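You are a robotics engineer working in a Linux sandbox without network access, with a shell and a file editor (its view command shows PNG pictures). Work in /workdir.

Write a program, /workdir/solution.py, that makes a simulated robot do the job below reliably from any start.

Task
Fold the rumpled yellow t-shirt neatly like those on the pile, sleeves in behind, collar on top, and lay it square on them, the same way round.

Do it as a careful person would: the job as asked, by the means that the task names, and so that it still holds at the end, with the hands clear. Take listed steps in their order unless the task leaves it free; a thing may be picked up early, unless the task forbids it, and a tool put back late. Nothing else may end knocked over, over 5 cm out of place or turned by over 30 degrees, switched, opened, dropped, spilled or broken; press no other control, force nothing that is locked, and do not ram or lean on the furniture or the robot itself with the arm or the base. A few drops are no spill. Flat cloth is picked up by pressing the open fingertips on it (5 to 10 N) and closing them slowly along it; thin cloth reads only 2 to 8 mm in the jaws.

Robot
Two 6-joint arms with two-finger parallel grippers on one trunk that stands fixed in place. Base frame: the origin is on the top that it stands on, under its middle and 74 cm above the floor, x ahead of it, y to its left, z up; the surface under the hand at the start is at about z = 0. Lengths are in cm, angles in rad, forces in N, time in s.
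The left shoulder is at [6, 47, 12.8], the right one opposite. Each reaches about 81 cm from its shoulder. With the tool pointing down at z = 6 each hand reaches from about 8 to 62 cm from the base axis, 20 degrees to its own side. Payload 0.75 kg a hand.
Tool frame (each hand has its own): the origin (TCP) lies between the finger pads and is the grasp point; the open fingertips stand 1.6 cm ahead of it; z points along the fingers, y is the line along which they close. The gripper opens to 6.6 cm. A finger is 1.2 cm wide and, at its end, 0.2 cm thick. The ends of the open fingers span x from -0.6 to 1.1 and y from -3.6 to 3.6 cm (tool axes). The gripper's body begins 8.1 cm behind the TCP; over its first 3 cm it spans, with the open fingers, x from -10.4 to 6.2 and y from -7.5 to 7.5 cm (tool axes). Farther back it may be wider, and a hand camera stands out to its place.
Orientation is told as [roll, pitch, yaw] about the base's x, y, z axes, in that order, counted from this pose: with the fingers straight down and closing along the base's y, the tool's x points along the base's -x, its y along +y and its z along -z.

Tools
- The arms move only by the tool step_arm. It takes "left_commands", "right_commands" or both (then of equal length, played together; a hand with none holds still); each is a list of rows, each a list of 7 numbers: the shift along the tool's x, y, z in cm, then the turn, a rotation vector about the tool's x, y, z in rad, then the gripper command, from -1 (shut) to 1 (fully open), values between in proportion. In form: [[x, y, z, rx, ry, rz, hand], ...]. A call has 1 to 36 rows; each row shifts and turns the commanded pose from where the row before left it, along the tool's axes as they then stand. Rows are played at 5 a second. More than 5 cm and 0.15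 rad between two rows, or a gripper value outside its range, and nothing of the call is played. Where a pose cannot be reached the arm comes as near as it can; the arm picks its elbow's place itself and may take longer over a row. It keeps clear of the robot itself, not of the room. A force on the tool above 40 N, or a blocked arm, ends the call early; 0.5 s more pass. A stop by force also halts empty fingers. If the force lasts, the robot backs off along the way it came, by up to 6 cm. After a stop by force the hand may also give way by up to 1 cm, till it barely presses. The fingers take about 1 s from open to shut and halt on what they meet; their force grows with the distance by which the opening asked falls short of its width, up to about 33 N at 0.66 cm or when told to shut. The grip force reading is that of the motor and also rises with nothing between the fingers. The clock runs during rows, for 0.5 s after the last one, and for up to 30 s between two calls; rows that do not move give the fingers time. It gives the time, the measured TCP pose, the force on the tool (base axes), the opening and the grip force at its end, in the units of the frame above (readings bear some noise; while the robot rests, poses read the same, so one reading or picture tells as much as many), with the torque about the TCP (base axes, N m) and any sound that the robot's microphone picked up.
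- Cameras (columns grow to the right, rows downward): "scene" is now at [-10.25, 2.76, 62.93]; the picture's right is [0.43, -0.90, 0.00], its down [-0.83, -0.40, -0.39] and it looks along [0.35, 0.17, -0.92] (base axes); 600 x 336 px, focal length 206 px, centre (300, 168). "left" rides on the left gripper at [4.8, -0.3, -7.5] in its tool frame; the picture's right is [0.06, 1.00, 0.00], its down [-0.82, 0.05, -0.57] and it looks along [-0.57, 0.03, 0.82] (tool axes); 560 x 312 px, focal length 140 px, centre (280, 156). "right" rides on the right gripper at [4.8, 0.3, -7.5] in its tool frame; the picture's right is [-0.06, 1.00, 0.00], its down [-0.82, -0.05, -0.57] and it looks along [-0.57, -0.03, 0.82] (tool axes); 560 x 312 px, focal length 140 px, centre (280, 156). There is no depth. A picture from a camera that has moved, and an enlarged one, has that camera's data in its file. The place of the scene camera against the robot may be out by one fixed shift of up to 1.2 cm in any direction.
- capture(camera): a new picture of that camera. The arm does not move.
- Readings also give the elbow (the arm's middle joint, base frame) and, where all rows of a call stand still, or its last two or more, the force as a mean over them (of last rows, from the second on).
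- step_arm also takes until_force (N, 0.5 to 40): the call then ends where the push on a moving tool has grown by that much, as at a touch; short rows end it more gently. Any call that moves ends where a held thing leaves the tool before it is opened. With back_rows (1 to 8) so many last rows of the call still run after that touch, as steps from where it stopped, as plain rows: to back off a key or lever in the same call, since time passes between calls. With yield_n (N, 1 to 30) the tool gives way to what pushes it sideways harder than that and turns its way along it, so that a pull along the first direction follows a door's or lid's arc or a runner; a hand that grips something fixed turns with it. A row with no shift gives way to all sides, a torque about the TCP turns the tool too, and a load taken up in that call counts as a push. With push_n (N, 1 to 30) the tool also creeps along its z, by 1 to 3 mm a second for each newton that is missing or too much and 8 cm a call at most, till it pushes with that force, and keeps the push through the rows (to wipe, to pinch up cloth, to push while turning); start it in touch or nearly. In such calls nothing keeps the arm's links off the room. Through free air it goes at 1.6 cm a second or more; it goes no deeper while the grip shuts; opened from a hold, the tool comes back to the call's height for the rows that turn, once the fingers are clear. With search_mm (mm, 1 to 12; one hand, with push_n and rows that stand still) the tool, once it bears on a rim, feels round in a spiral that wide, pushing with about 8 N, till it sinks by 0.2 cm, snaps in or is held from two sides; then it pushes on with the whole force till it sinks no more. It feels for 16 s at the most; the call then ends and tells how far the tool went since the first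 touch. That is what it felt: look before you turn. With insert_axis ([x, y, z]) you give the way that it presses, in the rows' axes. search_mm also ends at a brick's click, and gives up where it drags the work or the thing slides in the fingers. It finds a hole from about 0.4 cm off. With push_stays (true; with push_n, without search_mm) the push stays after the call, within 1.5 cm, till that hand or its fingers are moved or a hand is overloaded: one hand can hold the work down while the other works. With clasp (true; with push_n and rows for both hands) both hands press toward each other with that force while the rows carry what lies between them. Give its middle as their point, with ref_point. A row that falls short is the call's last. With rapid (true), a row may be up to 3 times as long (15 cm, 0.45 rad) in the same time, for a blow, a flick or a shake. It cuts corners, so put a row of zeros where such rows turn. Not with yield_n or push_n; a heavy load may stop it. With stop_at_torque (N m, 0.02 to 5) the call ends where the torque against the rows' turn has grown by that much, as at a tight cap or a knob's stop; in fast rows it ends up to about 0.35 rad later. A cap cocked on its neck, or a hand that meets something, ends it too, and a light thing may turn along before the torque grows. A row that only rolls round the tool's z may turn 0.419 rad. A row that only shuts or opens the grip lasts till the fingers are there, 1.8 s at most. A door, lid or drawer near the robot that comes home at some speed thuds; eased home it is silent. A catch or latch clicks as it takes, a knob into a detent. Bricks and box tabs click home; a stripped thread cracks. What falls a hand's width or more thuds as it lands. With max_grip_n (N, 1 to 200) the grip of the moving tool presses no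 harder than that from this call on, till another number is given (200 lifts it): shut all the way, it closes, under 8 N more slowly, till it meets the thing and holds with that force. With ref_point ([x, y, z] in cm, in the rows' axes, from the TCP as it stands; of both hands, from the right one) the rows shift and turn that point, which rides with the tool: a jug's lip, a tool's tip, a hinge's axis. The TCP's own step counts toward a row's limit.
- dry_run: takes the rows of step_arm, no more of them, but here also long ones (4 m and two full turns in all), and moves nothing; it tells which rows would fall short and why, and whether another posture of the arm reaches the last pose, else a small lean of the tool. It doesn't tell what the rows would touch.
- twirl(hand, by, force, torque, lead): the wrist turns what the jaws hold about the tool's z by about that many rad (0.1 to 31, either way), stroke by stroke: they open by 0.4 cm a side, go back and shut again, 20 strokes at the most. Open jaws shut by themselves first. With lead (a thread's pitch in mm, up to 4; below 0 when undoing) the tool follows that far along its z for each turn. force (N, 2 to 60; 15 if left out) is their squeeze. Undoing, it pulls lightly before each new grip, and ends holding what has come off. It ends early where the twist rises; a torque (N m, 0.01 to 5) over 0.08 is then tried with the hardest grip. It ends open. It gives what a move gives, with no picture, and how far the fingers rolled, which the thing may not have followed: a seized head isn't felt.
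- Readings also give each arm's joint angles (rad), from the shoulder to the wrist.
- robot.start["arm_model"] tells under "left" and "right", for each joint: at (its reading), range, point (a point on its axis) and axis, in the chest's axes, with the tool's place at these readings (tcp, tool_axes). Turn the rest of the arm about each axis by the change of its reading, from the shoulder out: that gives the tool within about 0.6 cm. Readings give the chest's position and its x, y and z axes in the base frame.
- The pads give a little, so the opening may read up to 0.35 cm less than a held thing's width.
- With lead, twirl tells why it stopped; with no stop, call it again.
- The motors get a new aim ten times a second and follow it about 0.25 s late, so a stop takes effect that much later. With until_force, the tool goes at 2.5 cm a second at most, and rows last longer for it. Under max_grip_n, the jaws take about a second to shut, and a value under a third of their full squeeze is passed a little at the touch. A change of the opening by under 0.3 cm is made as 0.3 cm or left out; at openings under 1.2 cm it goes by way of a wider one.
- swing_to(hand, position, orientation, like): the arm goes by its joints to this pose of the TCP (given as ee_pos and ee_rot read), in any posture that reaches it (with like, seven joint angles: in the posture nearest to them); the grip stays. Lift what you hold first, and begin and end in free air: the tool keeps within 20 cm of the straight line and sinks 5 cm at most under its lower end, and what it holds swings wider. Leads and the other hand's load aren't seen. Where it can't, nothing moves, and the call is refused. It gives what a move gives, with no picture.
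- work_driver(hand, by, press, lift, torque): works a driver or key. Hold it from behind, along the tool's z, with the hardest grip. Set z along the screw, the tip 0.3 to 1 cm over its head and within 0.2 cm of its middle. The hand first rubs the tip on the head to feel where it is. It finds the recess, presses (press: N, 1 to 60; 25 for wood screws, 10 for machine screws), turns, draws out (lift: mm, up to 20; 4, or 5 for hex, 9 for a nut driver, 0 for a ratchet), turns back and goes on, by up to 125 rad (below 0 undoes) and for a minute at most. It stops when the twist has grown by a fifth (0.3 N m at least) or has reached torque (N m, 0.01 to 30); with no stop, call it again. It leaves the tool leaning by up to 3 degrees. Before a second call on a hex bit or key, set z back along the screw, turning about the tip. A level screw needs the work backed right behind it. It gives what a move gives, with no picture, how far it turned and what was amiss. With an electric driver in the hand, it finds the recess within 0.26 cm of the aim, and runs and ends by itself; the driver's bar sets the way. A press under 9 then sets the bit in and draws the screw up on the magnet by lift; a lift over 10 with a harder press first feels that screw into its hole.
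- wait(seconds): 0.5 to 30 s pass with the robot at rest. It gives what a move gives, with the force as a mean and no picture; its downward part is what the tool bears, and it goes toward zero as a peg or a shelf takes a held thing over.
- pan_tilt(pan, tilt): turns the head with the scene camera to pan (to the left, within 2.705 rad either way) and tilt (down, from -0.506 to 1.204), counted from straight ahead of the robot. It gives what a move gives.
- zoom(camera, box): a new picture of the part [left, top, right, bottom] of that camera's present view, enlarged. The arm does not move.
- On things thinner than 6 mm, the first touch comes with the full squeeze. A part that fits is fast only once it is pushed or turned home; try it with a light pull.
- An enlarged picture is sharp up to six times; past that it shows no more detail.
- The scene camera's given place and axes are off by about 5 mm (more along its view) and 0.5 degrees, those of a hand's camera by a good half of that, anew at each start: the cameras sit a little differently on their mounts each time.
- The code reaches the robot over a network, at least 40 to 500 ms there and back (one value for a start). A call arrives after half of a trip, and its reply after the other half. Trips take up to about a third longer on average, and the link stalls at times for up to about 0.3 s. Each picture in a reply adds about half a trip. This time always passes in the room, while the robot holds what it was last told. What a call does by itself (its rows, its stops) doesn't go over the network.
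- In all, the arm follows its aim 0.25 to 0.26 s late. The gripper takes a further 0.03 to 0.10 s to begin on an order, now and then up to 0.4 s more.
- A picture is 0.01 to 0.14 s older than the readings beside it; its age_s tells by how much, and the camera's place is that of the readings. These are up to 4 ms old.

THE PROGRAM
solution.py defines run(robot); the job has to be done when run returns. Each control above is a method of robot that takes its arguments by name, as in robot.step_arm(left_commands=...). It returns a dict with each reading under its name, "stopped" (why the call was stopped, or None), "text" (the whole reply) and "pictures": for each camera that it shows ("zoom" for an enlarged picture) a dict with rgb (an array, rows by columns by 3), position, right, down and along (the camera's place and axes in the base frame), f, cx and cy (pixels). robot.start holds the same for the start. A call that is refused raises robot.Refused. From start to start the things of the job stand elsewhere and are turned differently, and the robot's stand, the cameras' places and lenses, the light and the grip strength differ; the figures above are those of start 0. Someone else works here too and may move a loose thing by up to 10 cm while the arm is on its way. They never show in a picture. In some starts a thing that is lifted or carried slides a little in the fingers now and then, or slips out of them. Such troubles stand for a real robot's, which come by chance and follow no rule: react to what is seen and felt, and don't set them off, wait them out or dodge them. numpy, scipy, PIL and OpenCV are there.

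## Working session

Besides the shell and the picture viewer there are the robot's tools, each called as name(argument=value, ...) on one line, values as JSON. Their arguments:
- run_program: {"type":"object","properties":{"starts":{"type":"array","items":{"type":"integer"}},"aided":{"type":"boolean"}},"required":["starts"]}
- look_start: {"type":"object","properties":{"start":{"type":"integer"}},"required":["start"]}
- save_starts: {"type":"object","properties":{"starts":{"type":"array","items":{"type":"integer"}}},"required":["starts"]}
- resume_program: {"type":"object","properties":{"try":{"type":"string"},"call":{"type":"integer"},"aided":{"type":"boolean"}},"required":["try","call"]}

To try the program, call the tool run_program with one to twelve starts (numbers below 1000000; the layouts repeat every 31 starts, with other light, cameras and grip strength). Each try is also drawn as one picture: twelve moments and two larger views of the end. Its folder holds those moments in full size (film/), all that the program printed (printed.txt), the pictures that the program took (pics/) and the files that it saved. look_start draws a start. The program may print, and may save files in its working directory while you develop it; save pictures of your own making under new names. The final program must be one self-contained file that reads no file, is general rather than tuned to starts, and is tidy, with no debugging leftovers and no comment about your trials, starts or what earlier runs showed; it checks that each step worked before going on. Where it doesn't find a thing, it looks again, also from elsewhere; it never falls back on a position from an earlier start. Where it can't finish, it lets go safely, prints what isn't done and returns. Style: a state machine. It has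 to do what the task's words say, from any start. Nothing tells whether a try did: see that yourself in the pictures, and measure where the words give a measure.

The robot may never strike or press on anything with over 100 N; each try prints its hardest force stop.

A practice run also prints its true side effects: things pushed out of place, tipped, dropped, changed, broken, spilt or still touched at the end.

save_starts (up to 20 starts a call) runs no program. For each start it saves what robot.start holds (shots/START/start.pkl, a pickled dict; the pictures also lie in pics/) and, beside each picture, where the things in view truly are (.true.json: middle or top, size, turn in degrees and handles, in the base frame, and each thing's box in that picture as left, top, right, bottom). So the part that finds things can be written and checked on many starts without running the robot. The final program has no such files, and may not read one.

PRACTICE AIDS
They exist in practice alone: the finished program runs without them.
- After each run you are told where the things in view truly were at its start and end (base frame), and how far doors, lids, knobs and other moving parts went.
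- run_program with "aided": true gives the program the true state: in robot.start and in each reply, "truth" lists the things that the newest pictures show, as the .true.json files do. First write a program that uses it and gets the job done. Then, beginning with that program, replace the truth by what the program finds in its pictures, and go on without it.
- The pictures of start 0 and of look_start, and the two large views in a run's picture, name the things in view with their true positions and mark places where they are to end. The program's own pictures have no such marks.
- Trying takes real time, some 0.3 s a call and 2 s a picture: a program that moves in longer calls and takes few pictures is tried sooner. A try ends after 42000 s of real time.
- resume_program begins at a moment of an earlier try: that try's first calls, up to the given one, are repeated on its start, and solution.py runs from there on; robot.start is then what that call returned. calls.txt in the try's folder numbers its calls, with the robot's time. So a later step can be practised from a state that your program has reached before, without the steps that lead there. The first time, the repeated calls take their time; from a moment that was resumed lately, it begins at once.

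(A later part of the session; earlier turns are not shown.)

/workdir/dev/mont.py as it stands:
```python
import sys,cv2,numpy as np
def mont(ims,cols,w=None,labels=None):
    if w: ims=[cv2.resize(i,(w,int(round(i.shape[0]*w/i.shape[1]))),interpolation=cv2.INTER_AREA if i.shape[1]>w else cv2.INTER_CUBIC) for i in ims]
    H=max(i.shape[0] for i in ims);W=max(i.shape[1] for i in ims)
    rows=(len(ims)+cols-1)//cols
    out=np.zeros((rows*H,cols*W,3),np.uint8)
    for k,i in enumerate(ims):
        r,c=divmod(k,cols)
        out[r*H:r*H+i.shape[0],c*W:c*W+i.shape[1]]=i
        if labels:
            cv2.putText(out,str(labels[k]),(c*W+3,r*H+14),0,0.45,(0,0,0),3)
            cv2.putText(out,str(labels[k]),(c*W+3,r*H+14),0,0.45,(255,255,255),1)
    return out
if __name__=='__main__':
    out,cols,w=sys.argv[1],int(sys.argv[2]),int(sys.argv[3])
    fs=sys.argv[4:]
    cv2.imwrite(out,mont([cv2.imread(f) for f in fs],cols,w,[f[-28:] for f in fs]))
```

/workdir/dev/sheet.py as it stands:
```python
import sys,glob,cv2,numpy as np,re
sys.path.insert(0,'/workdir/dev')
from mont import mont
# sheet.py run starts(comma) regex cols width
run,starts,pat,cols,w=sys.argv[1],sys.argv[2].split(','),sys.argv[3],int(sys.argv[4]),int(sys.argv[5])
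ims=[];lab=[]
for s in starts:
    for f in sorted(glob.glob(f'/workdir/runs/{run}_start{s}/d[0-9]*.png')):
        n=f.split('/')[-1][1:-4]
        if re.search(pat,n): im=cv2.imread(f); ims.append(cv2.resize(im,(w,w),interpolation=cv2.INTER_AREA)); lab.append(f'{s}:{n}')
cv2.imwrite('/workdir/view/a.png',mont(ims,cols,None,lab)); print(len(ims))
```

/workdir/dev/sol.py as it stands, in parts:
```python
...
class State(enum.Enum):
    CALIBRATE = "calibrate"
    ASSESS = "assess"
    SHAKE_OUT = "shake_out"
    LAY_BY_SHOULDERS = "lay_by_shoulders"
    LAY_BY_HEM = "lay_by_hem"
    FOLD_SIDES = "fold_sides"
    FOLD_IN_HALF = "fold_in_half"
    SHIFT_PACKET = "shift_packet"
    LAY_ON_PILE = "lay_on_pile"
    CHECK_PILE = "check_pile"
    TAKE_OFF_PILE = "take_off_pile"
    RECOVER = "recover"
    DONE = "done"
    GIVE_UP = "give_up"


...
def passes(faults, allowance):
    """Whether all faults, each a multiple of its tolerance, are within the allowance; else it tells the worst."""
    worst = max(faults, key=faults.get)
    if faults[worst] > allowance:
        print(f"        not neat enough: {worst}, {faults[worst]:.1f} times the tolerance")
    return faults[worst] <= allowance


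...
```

```bash
cd /workdir; for s in 322 326 327 330 313 333 328 316 314 332 337 319; do echo "== $s"; grep -E "^ +[0-9]+ s  |not neat|setback:|END pile|FINISHED" runs/034_start$s/log.txt | sed 's/^ *//; s/ s  /:/; s/lay_by_shoulders/ls/; s/lay_by_hem/lh/; s/fold_sides/fan/; s/fold_in_half/half/; s/shake_out/sh/; s/not neat enough: /!/; s/ times the tolerance//; s/END pile \[[^]]*\] State.//' | cut -c1-130 | tr '\n' '|'; echo; done; python dev/sheet.py 034 322,327,330,314,332,337,319 '_end|look_lay_on' 8 200
```

```text
== 322
0:calibrate|14:sh|66:ls|98:fan|!left crease, 1.1|134:fan|168:half|197:lay_on_pile|253:check_pile|!hidden collar, 1.8|GIVE_UP [0.59, 0.79, 0.28, 0.0, 0.15, 1.85]|FINISHED [148] 269s/4665 setbacks 0|
== 326
0:calibrate|11:sh|61:ls|91:fan|124:half|151:lay_on_pile|setback: the hands cannot work there|151:sh|206:lh|238:ls|269:lh|FINISHED [161] 310s/4692 setbacks 1|
== 327
0:calibrate|14:sh|69:ls|103:fan|!left crease, 2.3|142:fan|179:half|209:lay_on_pile|239:lay_on_pile|302:check_pile|DONE [0.81, 0.34, 0.62, 0.51, 0.64, 0.91]|FINISHED [157] 306s/5144 setbacks 0|
== 330
0:calibrate|10:sh|57:ls|86:fan|117:half|!width at the fold, 1.1|!length, 5.1|143:sh|setback: a move was stopped: stopped in row 4 (left hand): the held thing left the tool; the commanded pose is now the measured on|156:recover|166:lay_on_pile|190:shift_packet|210:lay_on_pile|254:check_pile|!shift across, 1.1|GIVE_UP [0.86, 1.08, 0.37, 0.0, 0.51, 0.83]|FINISHED [166] 268s/4806 setbacks 1|
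== 313
0:calibrate|12:sh|61:lh|90:ls|123:ls|158:sh|208:ls|239:ls|283:ls|FINISHED [175] 328s/4853 setbacks 0|
== 333
0:calibrate|13:sh|123:sh|177:ls|212:sh|268:sh|FINISHED [163] 335s/5727 setbacks 0|
== 328
0:calibrate|11:sh|83:ls|116:ls|151:fan|184:half|211:shift_packet|234:lay_on_pile|setback: a hand fell short of its pose|275:recover|296:check_pile|FINISHED [186] 305s/5416 setbacks 1|
== 316
0:calibrate|10:sh|58:ls|99:fan|!collar off centre, 1.9|131:sh|183:lh|210:ls|241:lh|272:fan|!slant of the hem, 2.2|FINISHED [179] 319s/4710 setbacks 0|
== 314
0:calibrate|10:sh|56:ls|84:fan|!slant of the hem, 1.5|125:fan|156:half|182:lay_on_pile|203:lay_on_pile|249:check_pile|DONE [0.52, 0.45, 0.07, 0.49, -0.17, 0.97]|FINISHED [159] 253s/4867 setbacks 0|
== 332
0:calibrate|11:sh|58:ls|86:fan|!slant of the hem, 1.2|117:fan|!collar off centre, 1.2|148:fan|180:half|207:lay_on_pile|254:check_pile|!shift across, 1.3|GIVE_UP [0.62, 1.32, 1.0, 0.7, 0.49, 0.14]|FINISHED [168] 269s/4843 setbacks 0|
== 337
0:calibrate|12:sh|59:ls|87:fan|120:half|146:shift_packet|171:lay_on_pile|219:check_pile|DONE [0.54, 0.6, 0.66, 0.02, 0.33, 0.0]|FINISHED [136] 223s/4184 setbacks 0|
== 319
0:calibrate|13:sh|66:ls|100:fan|!width at the collar, 1.1|137:fan|173:half|204:lay_on_pile|258:check_pile|DONE [0.6, 0.19, 0.19, 0.13, -0.1, 0.69]|FINISHED [142] 263s/4783 setbacks 0|
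17
```

View /workdir/view/a.png

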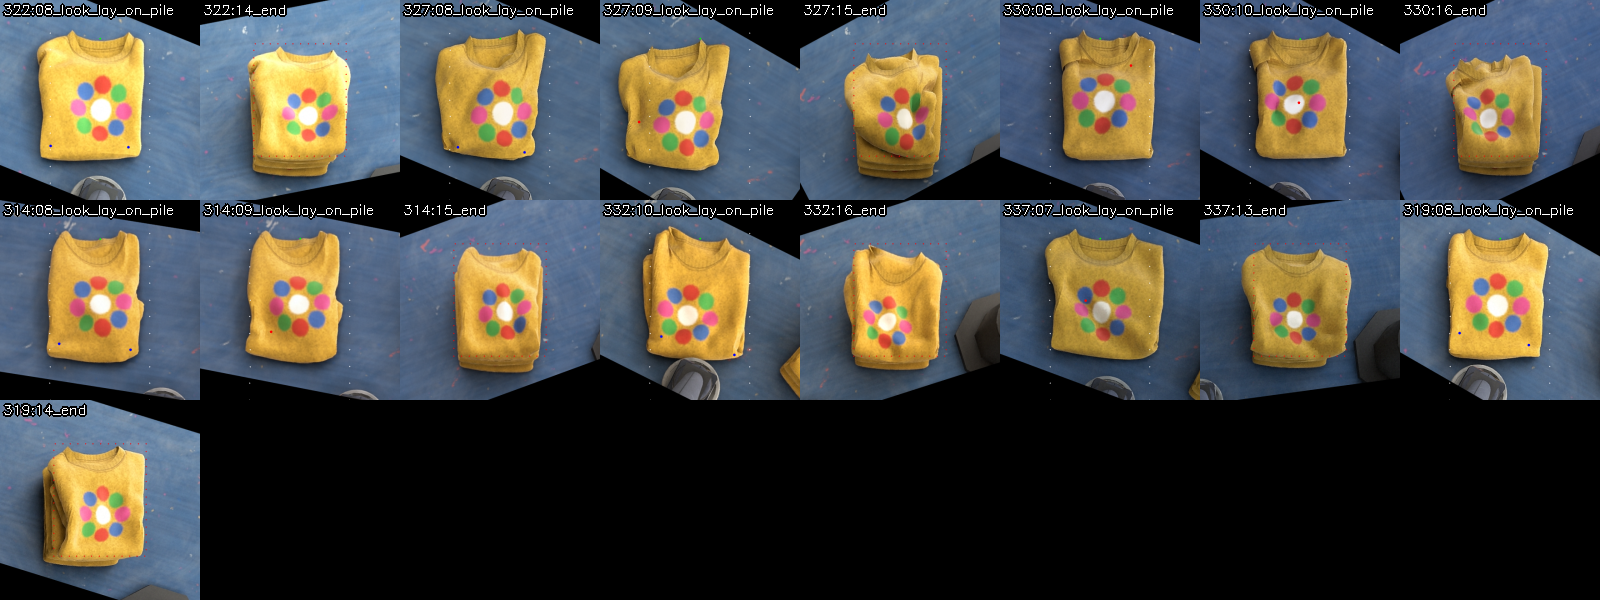

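```bash
cd /workdir; python dev/sheet.py 034 322,326,327,330,316,314,332,337,319,328 'look_fold|316.*xx' 8 200; for s in 322 326 327 330 316 314 332 337 319 328; do echo "== $s"; grep -E "look area.*len|FOLD_SIDES|^     side" runs/034_start$s/log.txt | awk '/side [-1]/{a=b; b=$0; next} /FOLD_SIDES/{if(a!="") print a "\n" b; a="";b=""; next} {print}' | grep -v ": no " | sed 's/^\[[0-9]*\] \([0-9]*s\)\/[0-9]* look area [0-9]* print [0-9]* |/\1/; s/  */ /g; s/ r [0-9.]* b/ b/g' | cut -c1-150; done
```

```text
26
== 322
 side 1: 0.50 len 42.0 side(r 0.05 s 0.02) hem(r 0.05 s -0.01) print -0.1 wr 3 shoulder -1.7
 side -1: 0.51 len 42.0 side(r 0.10 s -0.03) hem(r 0.12 s -0.02) print 0.1 wr 3 shoulder -2.0
134s len 42.5 top 1.0 hem(r 0.11 s -0.04) side-1(8.3..7.8 b 1.9) side1(8.2..7.7 b 0.4) print [ -0. -13.6] wr 0
168s len 42.5 top 1.1 hem(r 0.13 s -0.06) side-1(10.9..10.4 b 0.2) side1(7.1..6.6 b 0.4) print [ 0. -13.2] wr 0
197s len 21.8 top 1.2 hem(r 0.08 s 0.04) side-1(11.0..10.4 b 0.3) side1(7.7..7.1 b 0.2) print [ 0.1 -12.7] wr 0
== 326
 side 1: 0.83 len 41.2 side(r 0.12 s -0.07) hem(r 0.12 s -0.01) print -0.4 wr 2 shoulder -1.6
 side -1: 0.84 len 41.2 side(r 0.12 s -0.08) hem(r 0.13 s 0.01) print -0.3 wr 2 shoulder -2.9
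124s len 42.5 top 1.4 hem(r 0.08 s -0.07) side-1(8.4..6.3 b 1.5) side1(8.2..6.1 b 0.3) print [ 0.6 -13.3] wr 1
151s len 22.6 top 1.3 hem(r 0.15 s -0.02) side-1(9.5..7.8 b 0.4) side1(7.9..6.2 b 0.2) print [ 0.7 -12.8] wr 0
== 327
 side 1: 0.17 len 42.8 side(r 0.07 s -0.00) hem(r 0.11 s 0.02) print -0.0 wr 1 shoulder -2.3
 side -1: 0.25 len 42.9 side(r 0.17 s -0.05) hem(r 0.11 s -0.02) print 0.3 wr 0 shoulder -2.4
142s len 43.1 top 2.1 hem(r 0.12 s 0.12) side-1(8.4..6.7 b 3.8) side1(8.7..7.1 b 0.5) print [ 1.5 -13.6] wr 0
179s len 43.4 top 2.0 hem(r 0.09 s 0.05) side-1(9.4..6.8 b 1.1) side1(7.6..5.0 b 0.4) print [ 1.5 -14.2] wr 0
209s len 21.6 top 1.3 hem(r 0.19 s -0.12) side-1(11.6..10.3 b 0.2) side1(7.4..6.0 b 0.2) print [ 0.3 -13.5] wr 1
239s len 23.8 top -0.4 hem(r 0.15 s -0.12) side-1(14.7..13.0 b 0.4) side1(4.8..3.0 b 0.4) print [ -2.8 -15.2] wr 1
== 330
 side 1: 0.66 len 41.7 side(r 0.11 s 0.05) hem(r 0.08 s -0.01) print -0.8 wr 16 shoulder -2.7
117s len 42.6 top 1.5 hem(r 0.05 s -0.06) side-1(9.2..7.0 b 1.0) side1(7.9..5.7 b 0.6) print [ -1.6 -12.5] wr 0
143s len 21.7 top 1.2 hem(r 0.04 s 0.05) side-1(6.9..6.2 b 0.2) side1(10.0..9.3 b 0.1) print [ 0.7 -11.6] wr 0
166s len 21.8 top 1.1 hem(r 0.09 s 0.02) side-1(6.9..6.4 b 0.3) side1(9.8..9.3 b 0.1) print [ 0.7 -11.5] wr 0
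190s len 21.2 top 1.1 hem(r 0.07 s -0.02) side-1(7.7..7.0 b 1.0) side1(8.8..8.1 b 0.2) print [ -0.4 -11.1] wr 0
210s len 21.5 top 1.1 hem(r 0.05 s 0.02) side-1(7.8..7.5 b 0.8) side1(8.4..8.0 b 0.2) print [ -0.9 -11.6] wr 0
== 316
 side 1: 0.83 len 41.2 side(r 0.08 s -0.03) hem(r 0.11 s 0.03) print 1.6 wr 7 shoulder -1.2
 side -1: 0.89 len 41.2 side(r 0.18 s -0.05) hem(r 0.18 s -0.02) print 1.8 wr 8 shoulder -2.2
131s len 41.4 top 2.9 hem(r 0.10 s -0.05) side-1(12.1..10.9 b 0.2) side1(6.8..5.6 b 0.3) print [ 0.2 -13.2] wr 0
 side 1: 0.70 len 42.0 side(r 0.28 s -0.01) hem(r 0.09 s 0.08) print 1.1 wr 1 shoulder -1.1
 side -1: 1.16 len 42.3 side(r 0.11 s -0.06) hem(r 0.06 s 0.13) print 1.9 wr 2 shoulder -0.2
308s len 40.5 top 2.4 hem(r 0.20 s 0.24) side-1(9.6..8.5 b 1.0) side1(7.3..6.1 b 0.4) print [ -0.2 -10.9] wr 2
== 314
 side 1: 0.64 len 41.7 side(r 0.07 s 0.01) hem(r 0.10 s 0.06) print 0.0 wr 0 shoulder -2.8
 side -1: 0.65 len 41.7 side(r 0.05 s -0.02) hem(r 0.07 s 0.02) print 0.2 wr 0 shoulder -1.2
125s len 41.5 top 2.4 hem(r 0.11 s 0.16) side-1(8.4..8.2 b 0.3) side1(7.5..7.2 b 1.0) print [ -0. -11.8] wr 0
156s len 41.6 top 2.8 hem(r 0.08 s 0.12) side-1(8.5..8.0 b 0.5) side1(7.5..7.0 b 0.3) print [ 0.9 -12.2] wr 0
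182s len 22.1 top 1.2 hem(r 0.23 s -0.05) side-1(9.0..9.3 b 0.2) side1(7.0..7.3 b 0.7) print [ 0.2 -11.8] wr 0
203s len 22.1 top 1.3 hem(r 0.24 s -0.07) side-1(9.2..9.2 b 0.6) side1(6.9..6.9 b 0.8) print [ -0.3 -12. ] wr 0
== 332
 side 1: 0.52 len 41.9 side(r 0.07 s 0.02) hem(r 0.17 s -0.07) print 0.3 wr 8 shoulder -2.0
 side -1: 0.51 len 42.0 side(r 0.09 s -0.02) hem(r 0.20 s -0.07) print 0.5 wr 8 shoulder -1.9
117s len 41.8 top 3.4 hem(r 0.08 s -0.13) side-1(9.7..8.3 b 0.2) side1(7.5..6.1 b 0.1) print [ -0.5 -13.4] wr 0
148s len 43.0 top 2.5 hem(r 0.12 s -0.10) side-1(7.5..7.0 b 0.8) side1(11.2..10.7 b 0.2) print [ 0.3 -14.7] wr 1
180s len 43.3 top 2.3 hem(r 0.20 s -0.17) side-1(7.8..7.7 b 0.3) side1(8.8..8.6 b 0.2) print [ -1.3 -14.3] wr 0
207s len 21.7 top 2.1 hem(r 0.16 s -0.05) side-1(10.5..9.4 b 0.2) side1(9.0..7.9 b 0.1) print [ -2.2 -13.5] wr 0
== 337
 side 1: 0.61 len 41.7 side(r 0.11 s 0.00) hem(r 0.05 s -0.00) print 0.3 wr 2 shoulder -1.9
 side -1: 0.67 len 41.8 side(r 0.23 s -0.06) hem(r 0.53 s -0.03) print 0.4 wr 2 shoulder -2.1
120s len 42.4 top 1.4 hem(r 0.09 s -0.06) side-1(9.9..8.5 b 0.3) side1(9.5..8.1 b 0.2) print [ 0. -14.] wr 2
146s len 21.6 top 1.4 hem(r 0.14 s -0.05) side-1(10.0..9.1 b 0.2) side1(10.7..9.8 b 0.2) print [ 0.3 -13.2] wr 0
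171s len 21.3 top 1.5 hem(r 0.24 s -0.09) side-1(9.2..8.2 b 0.6) side1(11.6..10.6 b 0.3) print [ 0.2 -13. ] wr 1
== 319
 side 1: 0.39 len 42.5 side(r 0.07 s -0.03) hem(r 0.09 s 0.04) print -0.1 wr 0 shoulder -1.7
 side -1: 0.36 len 42.6 side(r 0.05 s -0.07) hem(r 0.10 s 0.02) print 0.4 wr 0 shoulder -2.2
137s len 42.8 top 1.4 hem(r 0.33 s 0.01) side-1(8.5..7.9 b 1.2) side1(7.6..7.0 b 0.4) print [ 0.2 -12.8] wr 0
173s len 43.0 top 1.2 hem(r 0.22 s 0.05) side-1(7.4..6.5 b 1.0) side1(9.3..8.5 b 0.4) print [ 0.7 -13.3] wr 0
204s len 21.6 top 1.6 hem(r 0.16 s 0.03) side-1(9.4..8.8 b 0.4) side1(8.0..7.4 b 0.3) print [ -0.5 -11.9] wr 0
== 328
 side 1: 1.06 len 41.7 side(r 0.78 s 0.12) hem(r 0.30 s 0.21) print -1.1 wr 18 shoulder -3.4
184s len 41.3 top 1.1 hem(r 0.07 s 0.00) side-1(8.1..7.1 b 0.8) side1(8.8..7.8 b 2.0) print [ -1.6 -12.6] wr 0
211s len 22.6 top 1.6 hem(r 0.06 s 0.01) side-1(8.3..7.5 b 0.2) side1(9.9..9.1 b 0.5) print [ -1.6 -13.7] wr 0
234s len 22.4 top 1.8 hem(r 0.09 s 0.05) side-1(9.4..8.6 b 0.3) side1(9.5..8.7 b 0.5) print [ -1.3 -13.8] wr 1
```

View /workdir/view/a.png

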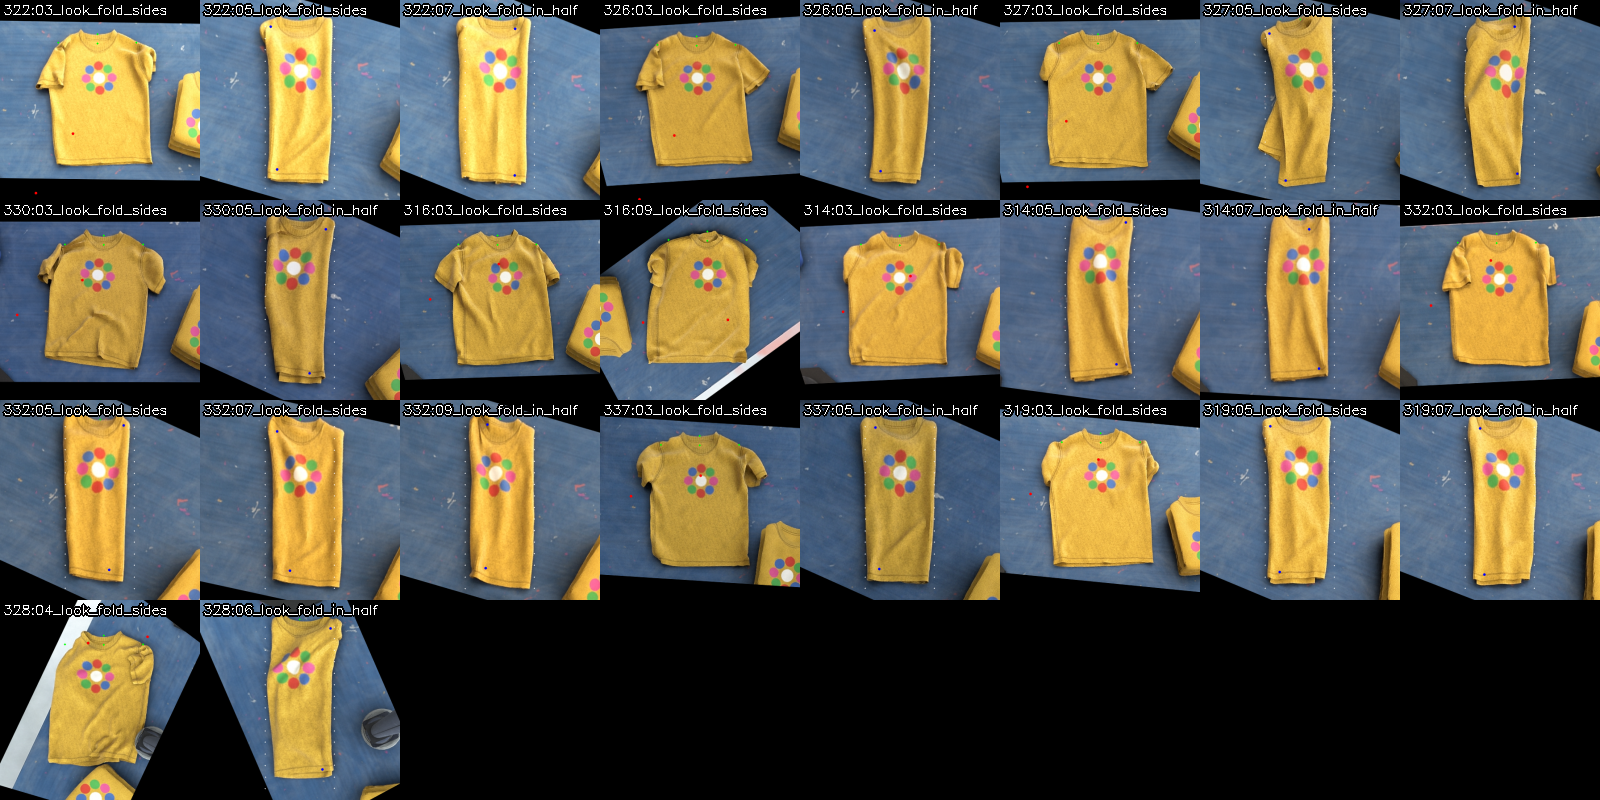

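```bash
cd /workdir; ls old; for d in old/src032 old/src033; do grep -h -E "^FAN_PINCHES|^RIDGE|^CREASE|CREASE, HEM_CREASE|FOLD_OPENING|RELEASE, SWEEP|^FAN_SLOPE" $d/*.py | grep -v "self\." | cut -c1-170; echo; done; cat > dev/fans.py <<'EOF'
import re,sys,glob,numpy as np
for run in sys.argv[1].split(','):
    R=[]
    for f in sorted(glob.glob(f'/workdir/runs/{run}_start*/log.txt')):
        s=f.split('start')[1].split('/')[0]; st=None; prev=None; W=[]
        for l in open(f):
            m=re.match(r'\[\d+\] \S+ ([A-Z_]+)$',l.strip())
            if m: prev,st=st,m[1]; W=[]
            if st=='FOLD_SIDES':
                m=re.match(r'\s+plan .*? \[(-?1), \(\[(.*?)\], (-?\d+)\), \'(\w+)\'',l)
                if m: way=int(m[1]); hem=m[4][0]; ang=int(m[3])
                m=re.match(r'\s+press (\w) r=(\d+).*W([\d.]+) \d+s',l)
                if m: W.append((m[1],float(m[3]),int(m[2])))
                m=re.search(r'len (\S+) top (\S+) hem\(r (\S+) s (\S+)\) side-1\((\S+)\.\.(\S+) r \S+ b ([\d.]+).*?side1\((\S+)\.\.(\S+) r \S+ b ([\d.]+).*?print \[ *(\S+) +(\S+) *\]',l)
                if m:
                    v=list(map(float,m.groups())); S={-1:v[4:7],1:v[7:10]}; p=v[10]*way; w={x[0]:x[1] for x in W}
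                    row=[prev=='FOLD_SIDES',S[way][0]+S[-way][0],S[way][1]+S[-way][1],S[way][0],S[-way][0],p,S[way][2],S[-way][2],v[3]*way,v[0],v[1],w.get('l' if hem=='r' else 'r',0),w.get(hem,0)]
                    R.append(row); st='X' if False else st
                    if len(sys.argv)>2: print(run,s.rjust(3),'re' if row[0] else '  ','%2d%s'%(way,hem),'W %.1f %.1f near %.1f far %.1f print %.1f bulge %.1f %.1f slope %.2f len %.1f top %.1f grip %.2f %.2f'%tuple(row[1:]))
    R=np.array(R,float); np.set_printoptions(precision=2,suppress=True,linewidth=200)
    for k in (0,1):
        X=R[R[:,0]==k][:,1:]
        if len(X): print(run,'refold' if k else 'first',len(X),'\n  med',np.median(X,0),'\n  sd ',X.std(0))
EOF
python dev/fans.py 032; python dev/fans.py 033,034 v
```

```text
sol013.py
sol017.py
sol_010.py
src013
src015
src016
src017
src019
src020
src025
src026
src027
src030
src031
src032
src033
src034
src_010
src_011
src_012a
CREASE, HEM_CREASE = 9.1, 7.5
FAN_SLOPE = np.array([(31, 20), (25, 16.5), (19, 12), (13, 7.5), (6.5, 3.3), (0, 0)])
FAN_PINCHES, FAN_CREASES = (CREASE + 0.55, HEM_CREASE - 0.2), (CREASE + 1.2, HEM_CREASE + 1.3)
RIDGE, BIGHT, FAN_DRAG = 2.0, 2.1, 5.0
    FOLD_OPENING, STRETCH = 4.4, 1.1
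    RELEASE, SWEEP = 1.5, 3.0

CREASE, HEM_CREASE = 9.1, 7.5
FAN_SLOPE = np.array([(31, 20), (25, 16.5), (19, 12), (13, 7.5), (6.5, 3.3), (0, 0)])
FAN_PINCHES, FAN_CREASES = (CREASE + 0.35, HEM_CREASE - 0.2), (CREASE + 0.7, HEM_CREASE + 1.0)
RIDGE, BIGHT, FAN_DRAG = 2.0, 2.1, 5.0
    FOLD_OPENING, STRETCH = 4.4, 1.1
    RELEASE, SWEEP = 1.5, 3.0

032 first 11 
  med [19.   16.1   9.6   9.8   0.2   0.4   0.2   0.06 42.3   1.3   0.37  0.36] 
  sd  [1.07 0.81 0.85 1.07 0.66 0.36 0.08 0.06 0.38 0.49 0.06 0.05]
032 refold 1 
  med [19.1  17.6   8.7  10.4   0.9   1.2   0.2   0.12 42.2   1.3   0.29  0.53] 
  sd  [0. 0. 0. 0. 0. 0. 0. 0. 0. 0. 0. 0.]
033 155    -1r W 16.8 15.6 near 9.4 far 7.4 print 0.0 bulge 0.9 0.4 slope -0.06 len 42.4 top 3.2 grip 0.36 0.32
033 156     1l W 17.2 15.4 near 8.6 far 8.6 print -0.4 bulge 0.7 0.2 slope 0.04 len 42.4 top 1.5 grip 0.40 0.36
033 160     1r W 17.6 15.6 near 8.4 far 9.2 print 1.1 bulge 0.1 0.1 slope 0.01 len 41.8 top 1.9 grip 0.32 0.42
033 160    -1r W 17.4 16.4 near 8.6 far 8.8 print -0.2 bulge 1.1 0.1 slope 0.06 len 42.7 top 1.2 grip 0.40 0.42
033 162     1l W 18.3 15.7 near 9.1 far 9.2 print 0.0 bulge 0.4 0.1 slope 0.01 len 42.0 top 1.1 grip 0.32 0.29
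033 167    -1r W 16.9 16.1 near 9.1 far 7.8 print 0.4 bulge 0.7 0.2 slope 0.08 len 42.4 top 1.0 grip 0.60 0.31
033 167    -1r W 17.2 16.4 near 8.3 far 8.9 print 0.3 bulge 0.4 0.2 slope 0.04 len 41.4 top 2.0 grip 0.34 0.31
033 168    -1r W 17.8 16.1 near 9.7 far 8.1 print 0.3 bulge 0.9 0.3 slope 0.06 len 42.7 top 1.0 grip 0.36 0.34
033 171    -1r W 16.9 14.5 near 9.2 far 7.7 print 0.0 bulge 0.7 0.3 slope 0.08 len 41.7 top 2.6 grip 0.43 0.40
033 171    -1r W 18.5 15.3 near 9.0 far 9.5 print 0.2 bulge 0.9 0.3 slope 0.01 len 42.4 top 1.7 grip 0.33 0.36
033 172     1l W 18.9 16.7 near 9.3 far 9.6 print 0.8 bulge 0.5 0.2 slope 0.09 len 41.6 top 1.9 grip 0.41 0.37
033 175     1r W 16.9 14.5 near 8.3 far 8.6 print 0.2 bulge 0.1 0.3 slope -0.03 len 42.1 top 2.2 grip 0.30 0.44
033 176    -1r W 17.6 15.5 near 9.5 far 8.1 print 0.8 bulge 0.4 0.4 slope -0.19 len 41.4 top 2.9 grip 0.43 0.31
033 176 re -1r W 18.2 19.1 near 8.3 far 9.9 print 0.9 bulge 0.2 0.5 slope -0.09 len 41.4 top 2.8 grip 0.47 0.62
033 176    -1r W 17.3 15.4 near 9.0 far 8.3 print -0.6 bulge 0.6 0.3 slope -0.03 len 41.9 top 1.4 grip 0.47 0.47
033 177     1r W 18.2 14.8 near 8.4 far 9.8 print 0.0 bulge 0.7 0.3 slope -0.10 len 42.1 top 2.0 grip 0.29 0.31
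033 first 15 
  med [17.4  15.6   9.    8.6   0.2   0.7   0.3   0.01 42.1   1.9   0.36  0.36] 
  sd  [0.63 0.64 0.45 0.71 0.44 0.28 0.1  0.07 0.42 0.66 0.08 0.05]
033 refold 1 
  med [18.2  19.1   8.3   9.9   0.9   0.2   0.5  -0.09 41.4   2.8   0.47  0.62] 
  sd  [0. 0. 0. 0. 0. 0. 0. 0. 0. 0. 0. 0.]
034 314     1r W 15.9 15.4 near 7.5 far 8.4 print -0.0 bulge 1.0 0.3 slope 0.16 len 41.5 top 2.4 grip 0.40 0.43
034 314 re  1r W 16.0 15.0 near 7.5 far 8.5 print 0.9 bulge 0.3 0.5 slope 0.12 len 41.6 top 2.8 grip 0.65 0.43
034 316     1r W 18.9 16.5 near 6.8 far 12.1 print 0.2 bulge 0.3 0.2 slope -0.05 len 41.4 top 2.9 grip 0.42 0.38
034 316    -1r W 16.9 14.6 near 9.6 far 7.3 print 0.2 bulge 1.0 0.4 slope -0.24 len 40.5 top 2.4 grip 0.45 0.42
034 319    -1r W 16.1 14.9 near 8.5 far 7.6 print -0.2 bulge 1.2 0.4 slope -0.01 len 42.8 top 1.4 grip 0.33 0.30
034 319 re -1r W 16.7 15.0 near 7.4 far 9.3 print -0.7 bulge 1.0 0.4 slope -0.05 len 43.0 top 1.2 grip 0.49 0.30
034 322    -1r W 16.5 15.5 near 8.3 far 8.2 print 0.0 bulge 1.9 0.4 slope 0.04 len 42.5 top 1.0 grip 0.29 0.38
034 322 re  1r W 18.0 17.0 near 7.1 far 10.9 print 0.0 bulge 0.4 0.2 slope -0.06 len 42.5 top 1.1 grip 0.58 0.32
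034 326    -1r W 16.6 12.4 near 8.4 far 8.2 print -0.6 bulge 1.5 0.3 slope 0.07 len 42.5 top 1.4 grip 0.39 0.36
034 327    -1r W 17.1 13.8 near 8.4 far 8.7 print -1.5 bulge 3.8 0.5 slope -0.12 len 43.1 top 2.1 grip 0.25 0.31
034 327 re  1r W 17.0 11.8 near 7.6 far 9.4 print 1.5 bulge 0.4 1.1 slope 0.05 len 43.4 top 2.0 grip 0.62 0.42
034 328     1l W 16.9 14.9 near 8.8 far 8.1 print -1.6 bulge 2.0 0.8 slope 0.00 len 41.3 top 1.1 grip 0.39 0.47
034 330     1r W 17.1 12.7 near 7.9 far 9.2 print -1.6 bulge 0.6 1.0 slope -0.06 len 42.6 top 1.5 grip 0.32 0.32
034 332     1r W 17.2 14.4 near 7.5 far 9.7 print -0.5 bulge 0.1 0.2 slope -0.13 len 41.8 top 3.4 grip 0.40 0.45
034 332 re -1r W 18.7 17.7 near 7.5 far 11.2 print -0.3 bulge 0.8 0.2 slope 0.10 len 43.0 top 2.5 grip 0.35 0.60
034 332 re -1r W 16.6 16.3 near 7.8 far 8.8 print 1.3 bulge 0.3 0.2 slope 0.17 len 43.3 top 2.3 grip 0.35 0.70
034 337    -1r W 19.4 16.6 near 9.9 far 9.5 print -0.0 bulge 0.3 0.2 slope 0.06 len 42.4 top 1.4 grip 0.38 0.38
034 first 11 
  med [16.9  14.9   8.4   8.4  -0.2   1.    0.4  -0.01 42.4   1.5   0.39  0.38] 
  sd  [1.03 1.29 0.87 1.26 0.69 1.01 0.25 0.11 0.75 0.75 0.06 0.05]
034 refold 6 
  med [16.85 15.65  7.5   9.35  0.45  0.4   0.3   0.08 43.    2.15  0.53  0.42] 
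  sd  [0.91 1.91 0.21 1.02 0.83 0.27 0.32 0.09 0.61 0.64 0.12 0.14]
```

```bash
cd /workdir; for s in 322 327 330 314 332 337 319; do echo "== $s"; grep -E "droop 0\.[1-9]|^ +laid|END pile" -B1 runs/034_start$s/log.txt | grep -E "droop|truth.*corners|laid" | tail -3 | sed 's/  */ /g; s/own.*top/top/; s/plan \[[^]]*\]//' | cut -c1-175; done; tail -1 runs/034_start319/truth.txt | cut -c1-1200; echo; grep -B2 -A3 "no plan" runs/034_start326/log.txt | cut -c1-220
```

```text
== 322
  22.7 droop 0.65 [17.59402140158211] {'l': ['sw0/15', '41/-30/-6', '86/-15/12', '41/-0/-6'], 'r': ['sw0/0', '50/-30/-6', '41/-30/-6', '32/-0/-6']} 1.9s
 laid [136] 249s/4557 l err[0.7 0.5 0. ] w0.66 | r err[-0. 0.3 0.2] w0.65
 truth neck (1.8 10.4 6.4) top 10.8 open 0.28 corners (-9.7 8.3 7.6) (-8.7 -10.6 7.8) (8.4 -10.8 8.6) (9.8 9.5 6.3)
== 327
  63.8 droop 0.43 [14.5] {'l': ['sw0/28', '41/-15/-6', '77/15/18', '50/-0/-6'], 'r': ['sw0/0', '50/-15/-0', '41/-30/-12', '32/-0/-6']} 3.4s
 laid [152] 298s/5087 l err[0.3 0.1 0.1] w0.64 | r err[ 0.3 -0.1 0.1] w0.78
 truth neck (-2.0 9.9 6.4) top 11.5 open 0.23 corners (-6.4 9.4 7.3) (-9.4 -6.6 9.6) (6.5 -10.3 7.7) (7.4 8.4 8.0)
== 330
  33.3 droop 0.53 [16.0] {'l': ['sw0/15', '41/-30/-6', '86/-15/12', '41/0/-6'], 'r': ['sw0/0', '50/-30/-0', '41/-30/-12', '32/-0/-6']} 2.9s
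 laid [154] 251s/4718 l err[ 0.2 -0.1 0.3] w0.65 | r err[0.1 0.1 0.2] w0.72
 truth neck (-2.5 8.7 6.6) top 10.7 open 0.23 corners (-10.8 6.2 6.4) (-8.3 -11.0 7.9) (7.7 -11.1 8.2) (5.1 9.6 7.7)
== 314
  18.0 droop 0.65 [18.03784852269007] {'l': ['sw0/0', '41/-30/-6', '86/-30/6', '41/-0/-6'], 'r': ['sw0/0', '50/-30/-0', '41/-30/-6', '32/-0/-6']} 1.2s
 laid [154] 246s/4811 l err[0. 0.2 0.3] w0.61 | r err[0. 0. 0.1] w0.79
 truth neck (-0.8 10.2 6.4) top 11.1 open 0.24 corners (-5.8 11.9 6.8) (-8.3 -11.0 7.1) (7.2 -10.8 10.3) (8.1 9.1 7.1)
== 332
  20.7 droop 0.65 [18.44096930916575] {'l': ['sw0/0', '41/-30/-6', '86/-30/6', '41/0/-6'], 'r': ['sw12/0', '50/-30/-6', '41/-30/-6', '32/-15/-12']} 1.7s
 laid [155] 251s/4774 l err[ 0. 0.4 -0.2] w0.70 | r err[ 0.1 0.1 -0. ] w0.60
 truth neck (-0.6 9.8 7.0) top 10.2 open 0.27 corners (-8.3 10.3 7.4) (-9.1 -10.9 8.0) (8.1 -11.2 8.0) (8.7 6.4 7.4)
== 337
  12.4 droop 0.65 [17.38532271653139] {'l': ['sw12/0', '41/-30/-6', '68/-30/0', '41/-0/-6'], 'r': ['sw12/0', '50/-30/-6', '41/-30/-6', '32/-15/-6']} 1.6s
 laid [131] 216s/4099 l err[ 0.2 -0.1 0.3] w0.54 | r err[-0. 0.1 0.1] w0.70
 truth neck (-0.7 10.2 6.4) top 10.5 open 0.3 corners (-10.5 9.2 6.6) (-9.7 -9.9 7.6) (9.0 -10.2 8.9) (10.1 7.9 7.1)
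== 319
  10.8 droop 0.65 [17.755697672615703] {'l': ['sw-12/0', '41/-30/-6', '59/-30/-0', '41/-0/-6'], 'r': ['sw0/0', '50/-30/-6', '50/-30/-6', '32/-0/-6']} 0.9s
 laid [137] 254s/4695 l err[ 0.5 0.3 -0.2] w0.73 | r err[ 0. -0.1 0.3] w0.66
 truth neck (-0.5 10.2 6.4) top 10.6 open 0.27 corners (9.1 9.8 7.0) (-9.3 9.2 6.0) (-8.2 -11.2 8.5) (8.0 -10.9 7.8)
142 [{"name": "yellow t-shirt", "centre": [25.1, -23.3, 7.7], "corners": [[38.3, -29.0, 7.0], [32.2, -11.6, 6.0], [13.1, -18.9, 8.5], [18.3, -34.2, 7.8]], "top_z": 10.6, "own_corners": [[30.5, -18.2, 7.0], [32.8, -22.6, 6.6], [29.9, -16.4, 7.3], [32.7, -26.8, 8.5]], "lies_open": 0.27, "neck": [35.8, -19.7, 6.4]}, {"name": "folded yellow t-shirt", "centre": [26.6, -23.1, 5.2], "size": [18.9, 22.9, 2.1], "yaw": -75.0, "tilt": 0, "foot_top_z": [4.2, 6.2]}, {"name": "folded yellow t-shirt", "centre": [27.1, -22.4, 3.1], "size": [18.9, 22.9, 2.1], "yaw": -72.0, "tilt": 0, "foot_top_z": [1.8, 4.3]}, {"name": "folded yellow t-shirt", "centre": [26.8, -23.0, 1.0], "size": [18.9, 22.9, 2.1], "yaw": -75.0, "tilt": 0, "foot_top_z": [-0.2, 2.2]}]

 151 s  lay_on_pile
[83] 151s/2842 LAY_ON_PILE
   no plan [(0.0, 293.7), (8.0, 244.6), (12.0, 177.2), (24.0, 110.4)]
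   SETBACK [83] 151s/2848 l [32.6 47.  23.6] w2.23 q[-0.  -0.3  1.8  0.   1.6  0.3] | r [ 32.8 -46.6  23.9] w2.19 q[ 0.  -0.3  1.8  0.   1.6 -0.4]
        setback: the hands cannot work there
 151 s  shake_out
```

```bash
cd /workdir; cat src/b_motion.py | sed -n 60,154p; grep -B8 -A3 "SETBACK" runs/034_start330/log.txt | cut -c1-200
```

```text
            self.step({side: self.aim[side] for side in sides})

    def work_fingers(self, openings, rows, shifts=None):
        """Queues an even change of the openings; a slight roll keeps the rows from waiting for the fingers."""
        starts = {side: (*self.aim[side], self.opening[side]) for side in openings}
        for row in range(1, rows + 1):
            roll, share = turn((0, 0, 0.004 * (row % 2))), row / rows
            self.step({side: (point + share * shifts[side] if shifts else point, axes @ roll)
                       for side, (point, axes, _) in starts.items()},
                      {side: (1 - share) * opening + share * openings[side] for side, (_, _, opening) in starts.items()})

    def flush(self):
        while self.rows:
            most = self.ROWS_WITH_CLOTH if any(self.EMPTY < self.width(side) < 2.5 for side in SIDES) else self.ROWS_PER_CALL
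            size = math.ceil(len(self.rows) / math.ceil(len(self.rows) / most))
            self.rows = self.rows[self._play(self.rows[:size]):]

    def _play(self, rows):
        """Plays rows in one call and tells how many it got through.

        The call ends early at a row that a hand cannot quite reach, or in which cloth gives way between the fingers.
        """
        sides = [side for side in SIDES if any(side in moving for _, _, moving in rows)]
        commands = {side: self._commands(side, rows) for side in sides}
        self.reading = self.robot.step_arm(**{side + "_commands": commands[side][0] for side in sides})
        stop = str(self.reading["stopped"] or "")
        short = dict(re.findall(r"(left|right) hand out of reach\D*(\d+)", self.reading["text"]))
        slip = re.search(r"row (\d+) \((left|right) hand\): the held thing left", stop)
        if slip and self.width(slip[2]) > self.EMPTY:
            short = dict.fromkeys(sides, slip[1])
        elif stop:
            raise Setback("a move was stopped: " + stop)
        played = min([len(rows), *(max(int(row), 1) for row in short.values())])
        for side in sides:
            self.told[side] = self.pose(side) if side in short else commands[side][1][played - 1]
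            point, axes = rows[played - 1][0][side]
            if (np.linalg.norm(self.place(side) - point) > self.LARGEST_LAG
                    or np.linalg.norm(turn_between(self.told[side][1], axes)) > self.LARGEST_MISTURN):
                raise Setback("a hand fell short of its pose")
        return played

    def _commands(self, side, rows):
        """A hand's commands for some rows, each cut to what the robot accepts, and the poses that they lead to."""
        (point, axes), commands, poses = self.told[side], [], []
        for aim, opening, _ in rows:
            twist = shortened(turn_between(axes, aim[side][1]), 0.148)
            swept = (turn(twist) - np.eye(3)) @ FINGERTIP
            shift = shortened(axes.T @ (aim[side][0] - point) - swept, 4.9)
            point, axes = point + axes @ (shift + swept), axes @ turn(twist)
            commands.append([*shift.tolist(), *twist.tolist(), float(min(2 * opening[side] / FULL_OPENING - 1, 1))])
            poses.append((point, axes))
        return commands, poses

    def queue(self, ways, speed=ROW_SHIFT, openings=None):
        """Queues the hands' lists of (point, axes or None) to be gone through together, at speed cm a row."""
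        here = {side: self.aim[side] for side in ways}
        fine = []
        for index in range(max(map(len, ways.values()))):
            goal = {}
            for side, way in ways.items():
                point, axes = way[min(index, len(way) - 1)]
                goal[side] = np.asarray(point, float), here[side][1] if axes is None else axes
            count = 1 + int(8 * self._rows_needed(here, goal, speed))
            fine += [{side: within_reach(side, *pose) for side, pose in poses.items()}
                     for poses in self._between(here, goal, count)]
            here = goal
        for poses, following in zip(fine, fine[1:] + [None]):
            if following is None or self._rows_needed(self.aim, following, speed) > 1:
                count = 1 + int(self._rows_needed(self.aim, poses, self.ROW_SHIFT))
                for row in self._between(self.aim, poses, count):
                    self.step(row, openings)

    def move(self, ways, speed=ROW_SHIFT, openings=None):
        self.queue(ways, speed, openings)
        self.flush()

    @staticmethod
    def _between(starts, ends, count):
        lines = {side: (*starts[side], point - starts[side][0], turn_between(starts[side][1], axes))
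                 for side, (point, axes) in ends.items()}
        return [{side: (point + share * shift, axes @ turn(share * twist))
                 for side, (point, axes, shift, twist) in lines.items()} for share in np.arange(1, count + 1) / count]

    def _rows_needed(self, starts, ends, speed):
        return max(max(np.linalg.norm(point - starts[side][0]) / speed,
                       np.linalg.norm(turn_between(starts[side][1], axes)) / self.ROW_TURN)
                   for side, (point, axes) in ends.items())

    def swing(self, side, point, axes):
        """Goes to a pose by the joints, which frees a stuck arm and makes its aim exact again."""
        angles = Rotation.from_matrix(axes @ TOOL_DOWN).as_euler("xyz")
        self.reading = self.robot.swing_to(hand=side, position=(point - axes @ FINGERTIP).tolist(),
                                           orientation=angles.tolist(), like=[0.0, -0.3, 0.0, 1.7, 0.0, 1.7, 0.0])
        self.told[side] = (point, axes) if np.linalg.norm(self.place(side) - point) < 3 else self.pose(side)
        self.aim = {**self.aim, side: self.told[side]}
        not neat enough: length, 5.1 times the tolerance
[84] 143s/2670 look area 356 print 68 | len 21.7 top 1.2 hem(r 0.04 s 0.05) side-1(6.9..6.2 r 0.08 b 0.2) side1(10.0..9.3 r 0.07 b 0.1) print [  0.7 -11.6] wr 0
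       truth  neck (1.7 0.2 0.2) own (2.8 -8.0 0.2) (2.6 -13.6 0.1) (-4.7 -7.0 1.6) (7.6 -4.7 0.2) top 4.2 open 0.25 corners (9.3 -0.5 1.2) (-7.5 -1.1 1.1) (-5.8 -21.5 1.1) (8.9 -21.7 1.6)
 143 s  shake_out
[84] 143s/2670 SHAKE_OUT
   plan [3.6, 13.1] 0.3 ['left', ([34.0, 17.0], 38)] {'l': [(-65, 20), (-65, 72), (-55, 12)]} 0.1s
   TEXT 90 stopped in row 4 (left hand): the held thing left the tool; the commanded pose is now the measured one
     press l r=49 tilt=20 z3.9 F3>z0.9 F6>z0.8 F10>z0.8 F10 e[-0.4 -0.5] W0.32 13s
   SETBACK [90] 156s/2806 l [27.4  4.1  2.1] w0.00 q[ 1.1  0.4  1.8  0.   0.7 -0. ] | r [ 32.8 -46.9  23.8] w2.20 q[ 0.  -0.3  1.8  0.   1.6 -0.4]
        setback: a move was stopped: stopped in row 4 (left hand): the held thing left the tool; the commanded pose is now the measured one
 156 s  recover
[91] 156s/2807 RECOVER
```

```bash
cd /workdir; python dev/sheet.py 034 313,333,328 'look|setback|held|end' 8 200; for s in 313 333 328; do echo "== $s"; grep -E "^   pile|plan|look area|far end|SETBACK|TEXT|find_pile|^\[.* [A-Z_]+$" runs/034_start$s/log.txt | sed 's/  */ /g; s/ {.*//; s/^\[[0-9]*\] \([0-9]*s\)\/[0-9]*/\1/; s/Diagonal(held=//; s/| len.*//' | cut -c1-120 | tr '\n' '|' | cut -c1-2300; echo; done
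```

```text
25
== 313
0s CALIBRATE| pile [13.1 23.3] 179 strips|12s look area 362 print 0 collar 0.30 none hems [41.2]|12s SHAKE_OUT| plan [53.4, 33.0] 0.7 ['right', ([25.0, -27.0], -60)]| far end [44.1] [23] 34s/630| plan [32.5, 59.9] 0.4 [([19.0, -8.0], -15), (-24.5, -10.2), way=1)]|61s look area 1010 print 0 collar 0.43 none hems [2.6, 5.6]|61s LAY_BY_HEM| plan [24.1, 150.1] 2.4 [([30.0, -11.0], -128)]|90s look area 921 print 64 collar 0.25 up hems [14.3, 16.1]|90s LAY_BY_SHOULDERS| plan [25.5, 110.6] 1.6 [([28.0, -15.0], -128)]|123s look area 1058 print 60 collar 0.32 up hems [21.2, 26.1]|123s LAY_BY_SHOULDERS| plan [29.4, 194.7] 1.8 [([28.0, -15.0], -128)]|158s look area 1075 print 61 collar 0.34 none hems [20.6, 25.7]|158s SHAKE_OUT| plan [53.4, 33.0] 0.4 ['right', ([25.0, -27.0], -60)]| far end [48.2] [99] 181s/3095| plan [32.5, 59.9] 0.3 [([19.0, -8.0], -15), (-24.5, -10.2), way=1)]|208s look area 1068 print 0 collar 0.03 down hems [17.8, 23.6]|208s LAY_BY_SHOULDERS| plan [30.4, 66.1] 3.6 [([28.0, -15.0], -128)]|239s look area 1071 print 56 collar 0.38 up hems [19.0, 23.8]|239s LAY_BY_SHOULDERS| plan [32.7, 119.7] 1.9 [([28.0, -15.0], -128)]|283s look area 1025 print 67 collar 0.34 up hems [12.1, 14.9]|283s LAY_BY_SHOULDERS| plan [34.1, 154.6] 3.1 [([28.0, -15.0], -128)]|318s look area 977 print 62 collar 0.42 none hems [9.3, 15.1]|318s GIVE_UP|

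== 333
0s CALIBRATE| pile [23.1 7.3] -180 strips|13s look area 350 print 0 collar 0.28 none hems [47.2]|13s SHAKE_OUT| plan [189.2, 196.5] 0.5 ['right', ([25.0, -33.0], -60)]| far end [32.4] [23] 37s/835| plan [187.1, 205.8] 0.5 ['right', ([25.0, -33.0], -60)]| far end [30.0] [36] 65s/1685| plan [187.1, 205.8] 0.4 ['right', ([25.0, -33.0], -60)]| far end [38.9] [49] 91s/2244| plan [234.6, 204.3] 1.4 [([16.0, -16.0], 165), (24.5, -10.2), way=-1)]| find_pile err 0.08 shift 0.6|123s look area 483 print 0 collar 0.39 none hems [17.9, 62.7]|123s SHAKE_OUT| plan [189.2, 196.5] 1.5 ['right', ([25.0, -33.0], -60)]| far end [47.9] [75] 146s/3421| plan [195.1, 280.1] 1.2 [([19.0, -15.0], -22), (-24.5, -10.2), way=1)]| find_pile err 0.12 shift 0.8|177s look area 768 print 0 collar 0.09 down hems [23.9, 26.0]|177s LAY_BY_SHOULDERS| plan [466.8, 149.6] 5.0 [([17.0, -22.0], -7)]|212s look area 988 print 39 collar 0.42 none hems [16.9, 20.1]|212s SHAKE_OUT| plan [189.2, 196.5] 0.4 ['right', ([25.0, -33.0], -60)]| far end [42.6] [116] 237s/4789| plan [195.1, 280.1] 1.0 [([19.0, -15.0], -22), (-24.5, -10.2), way=1)]|268s look area 521 print 4 collar 0.30 none hems [21.5, 42.1]|268s SHAKE_OUT| plan [189.2, 196.5] 0.3 ['right', ([25.0, -33.0], -60)]| far end [42.1] [142] 291s/5352| plan [195.1, 280.1] 0.9 [([19.0, -15.0], -22), (-24.5, -10.2), way=1)]|323s look area 648 print 0 collar 0.28 up hems [48.8]|323s GIVE_UP|

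== 328
0s CALIBRATE| pile [ 3.3 23.1] 161 strips|11s look area 349 print 0 collar 0.30 none hems [43.9]|11s SHAKE_OUT| plan [80.5, 50.2] 0.8 ['right', ([22.0, -29.0], -68)]| far end [34.9] [24] 34s/785| plan [55.8, 49.7] 0.4 ['right', ([22.0, -29.0], -68)]| far end [42.5] [37] 57s/1428| plan [96.2, 48.8] 1.0 [([27.0, -7.0], 142), (24.5, -10.2), way=-1)]|83s look area 753 print 18 collar 0.10 up hems [8.8, 15.1]|83s LAY_BY_SHOULDERS| plan [117.8, 80.4] 5.5 [([20.0, -7.0], -75)]|116s look area 974 print 59 collar 0.30 up hems []|116s LAY_BY_SHOULDERS| plan [80.8, 96.9] 11.8 [([20.0, -7.0], -75)]|151s look area 1159 print 64 collar 0.29 up hems [4.5]|151s FOLD_SIDES| plan [114.3, 19.6] 0.4 [1, ([16.0, -15.0], -112), 'left']|184s look area 678 print 50 |184s FOLD_IN_HALF| plan [0.0] 4.3 []|211s look area 398 print 58 |211s SHIFT_PACKET| plan [7.8, 119.8] 2.2 droop 0.00 ['left']|234s look area 410 print 59 |234s LAY_ON_PILE| plan [0.0, 8.0, 12.0, 24.0] 36.0 droop 0.53 [16.0]| find_pile err 0.51 shift 0.0| TEXT 158 left hand out of reach, approached as far as the arm can: row 4 (row 4: the arm would meet the robot's body; s| TEXT 160 right hand out of reach, approached as far as the arm can: row 3 (row 3: joint 6 at its end (1 is at the shoul| TEXT 161 right hand out of reach, approached as far as the arm can: row 1 (row 1: joint 6 at its end (1 is at the shoul| TEXT 162 right hand out of reach, approached as far as the arm can: row 1 (row 1: joint 6 at its end (1 is at the shoul| TEXT 163 right hand out of reach, approached as far as the arm can: row 1 (row 1: joint 6 at its end (1 is at the shoul| SETBACK [163] 275s/5173 l [ 2.7 21.7 25.5] w0.60 q[ 2.6 -0.5 2.3 -1.1 1.6 -0.2] | r [ 7.3 8.3 23.8] w0.47 q[1.4 0.2 1.6|275s RECOVER|296s CHECK_PILE|296s look area 217 print 34 collar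 0.39 none hems []|296s GIVE_UP|
```

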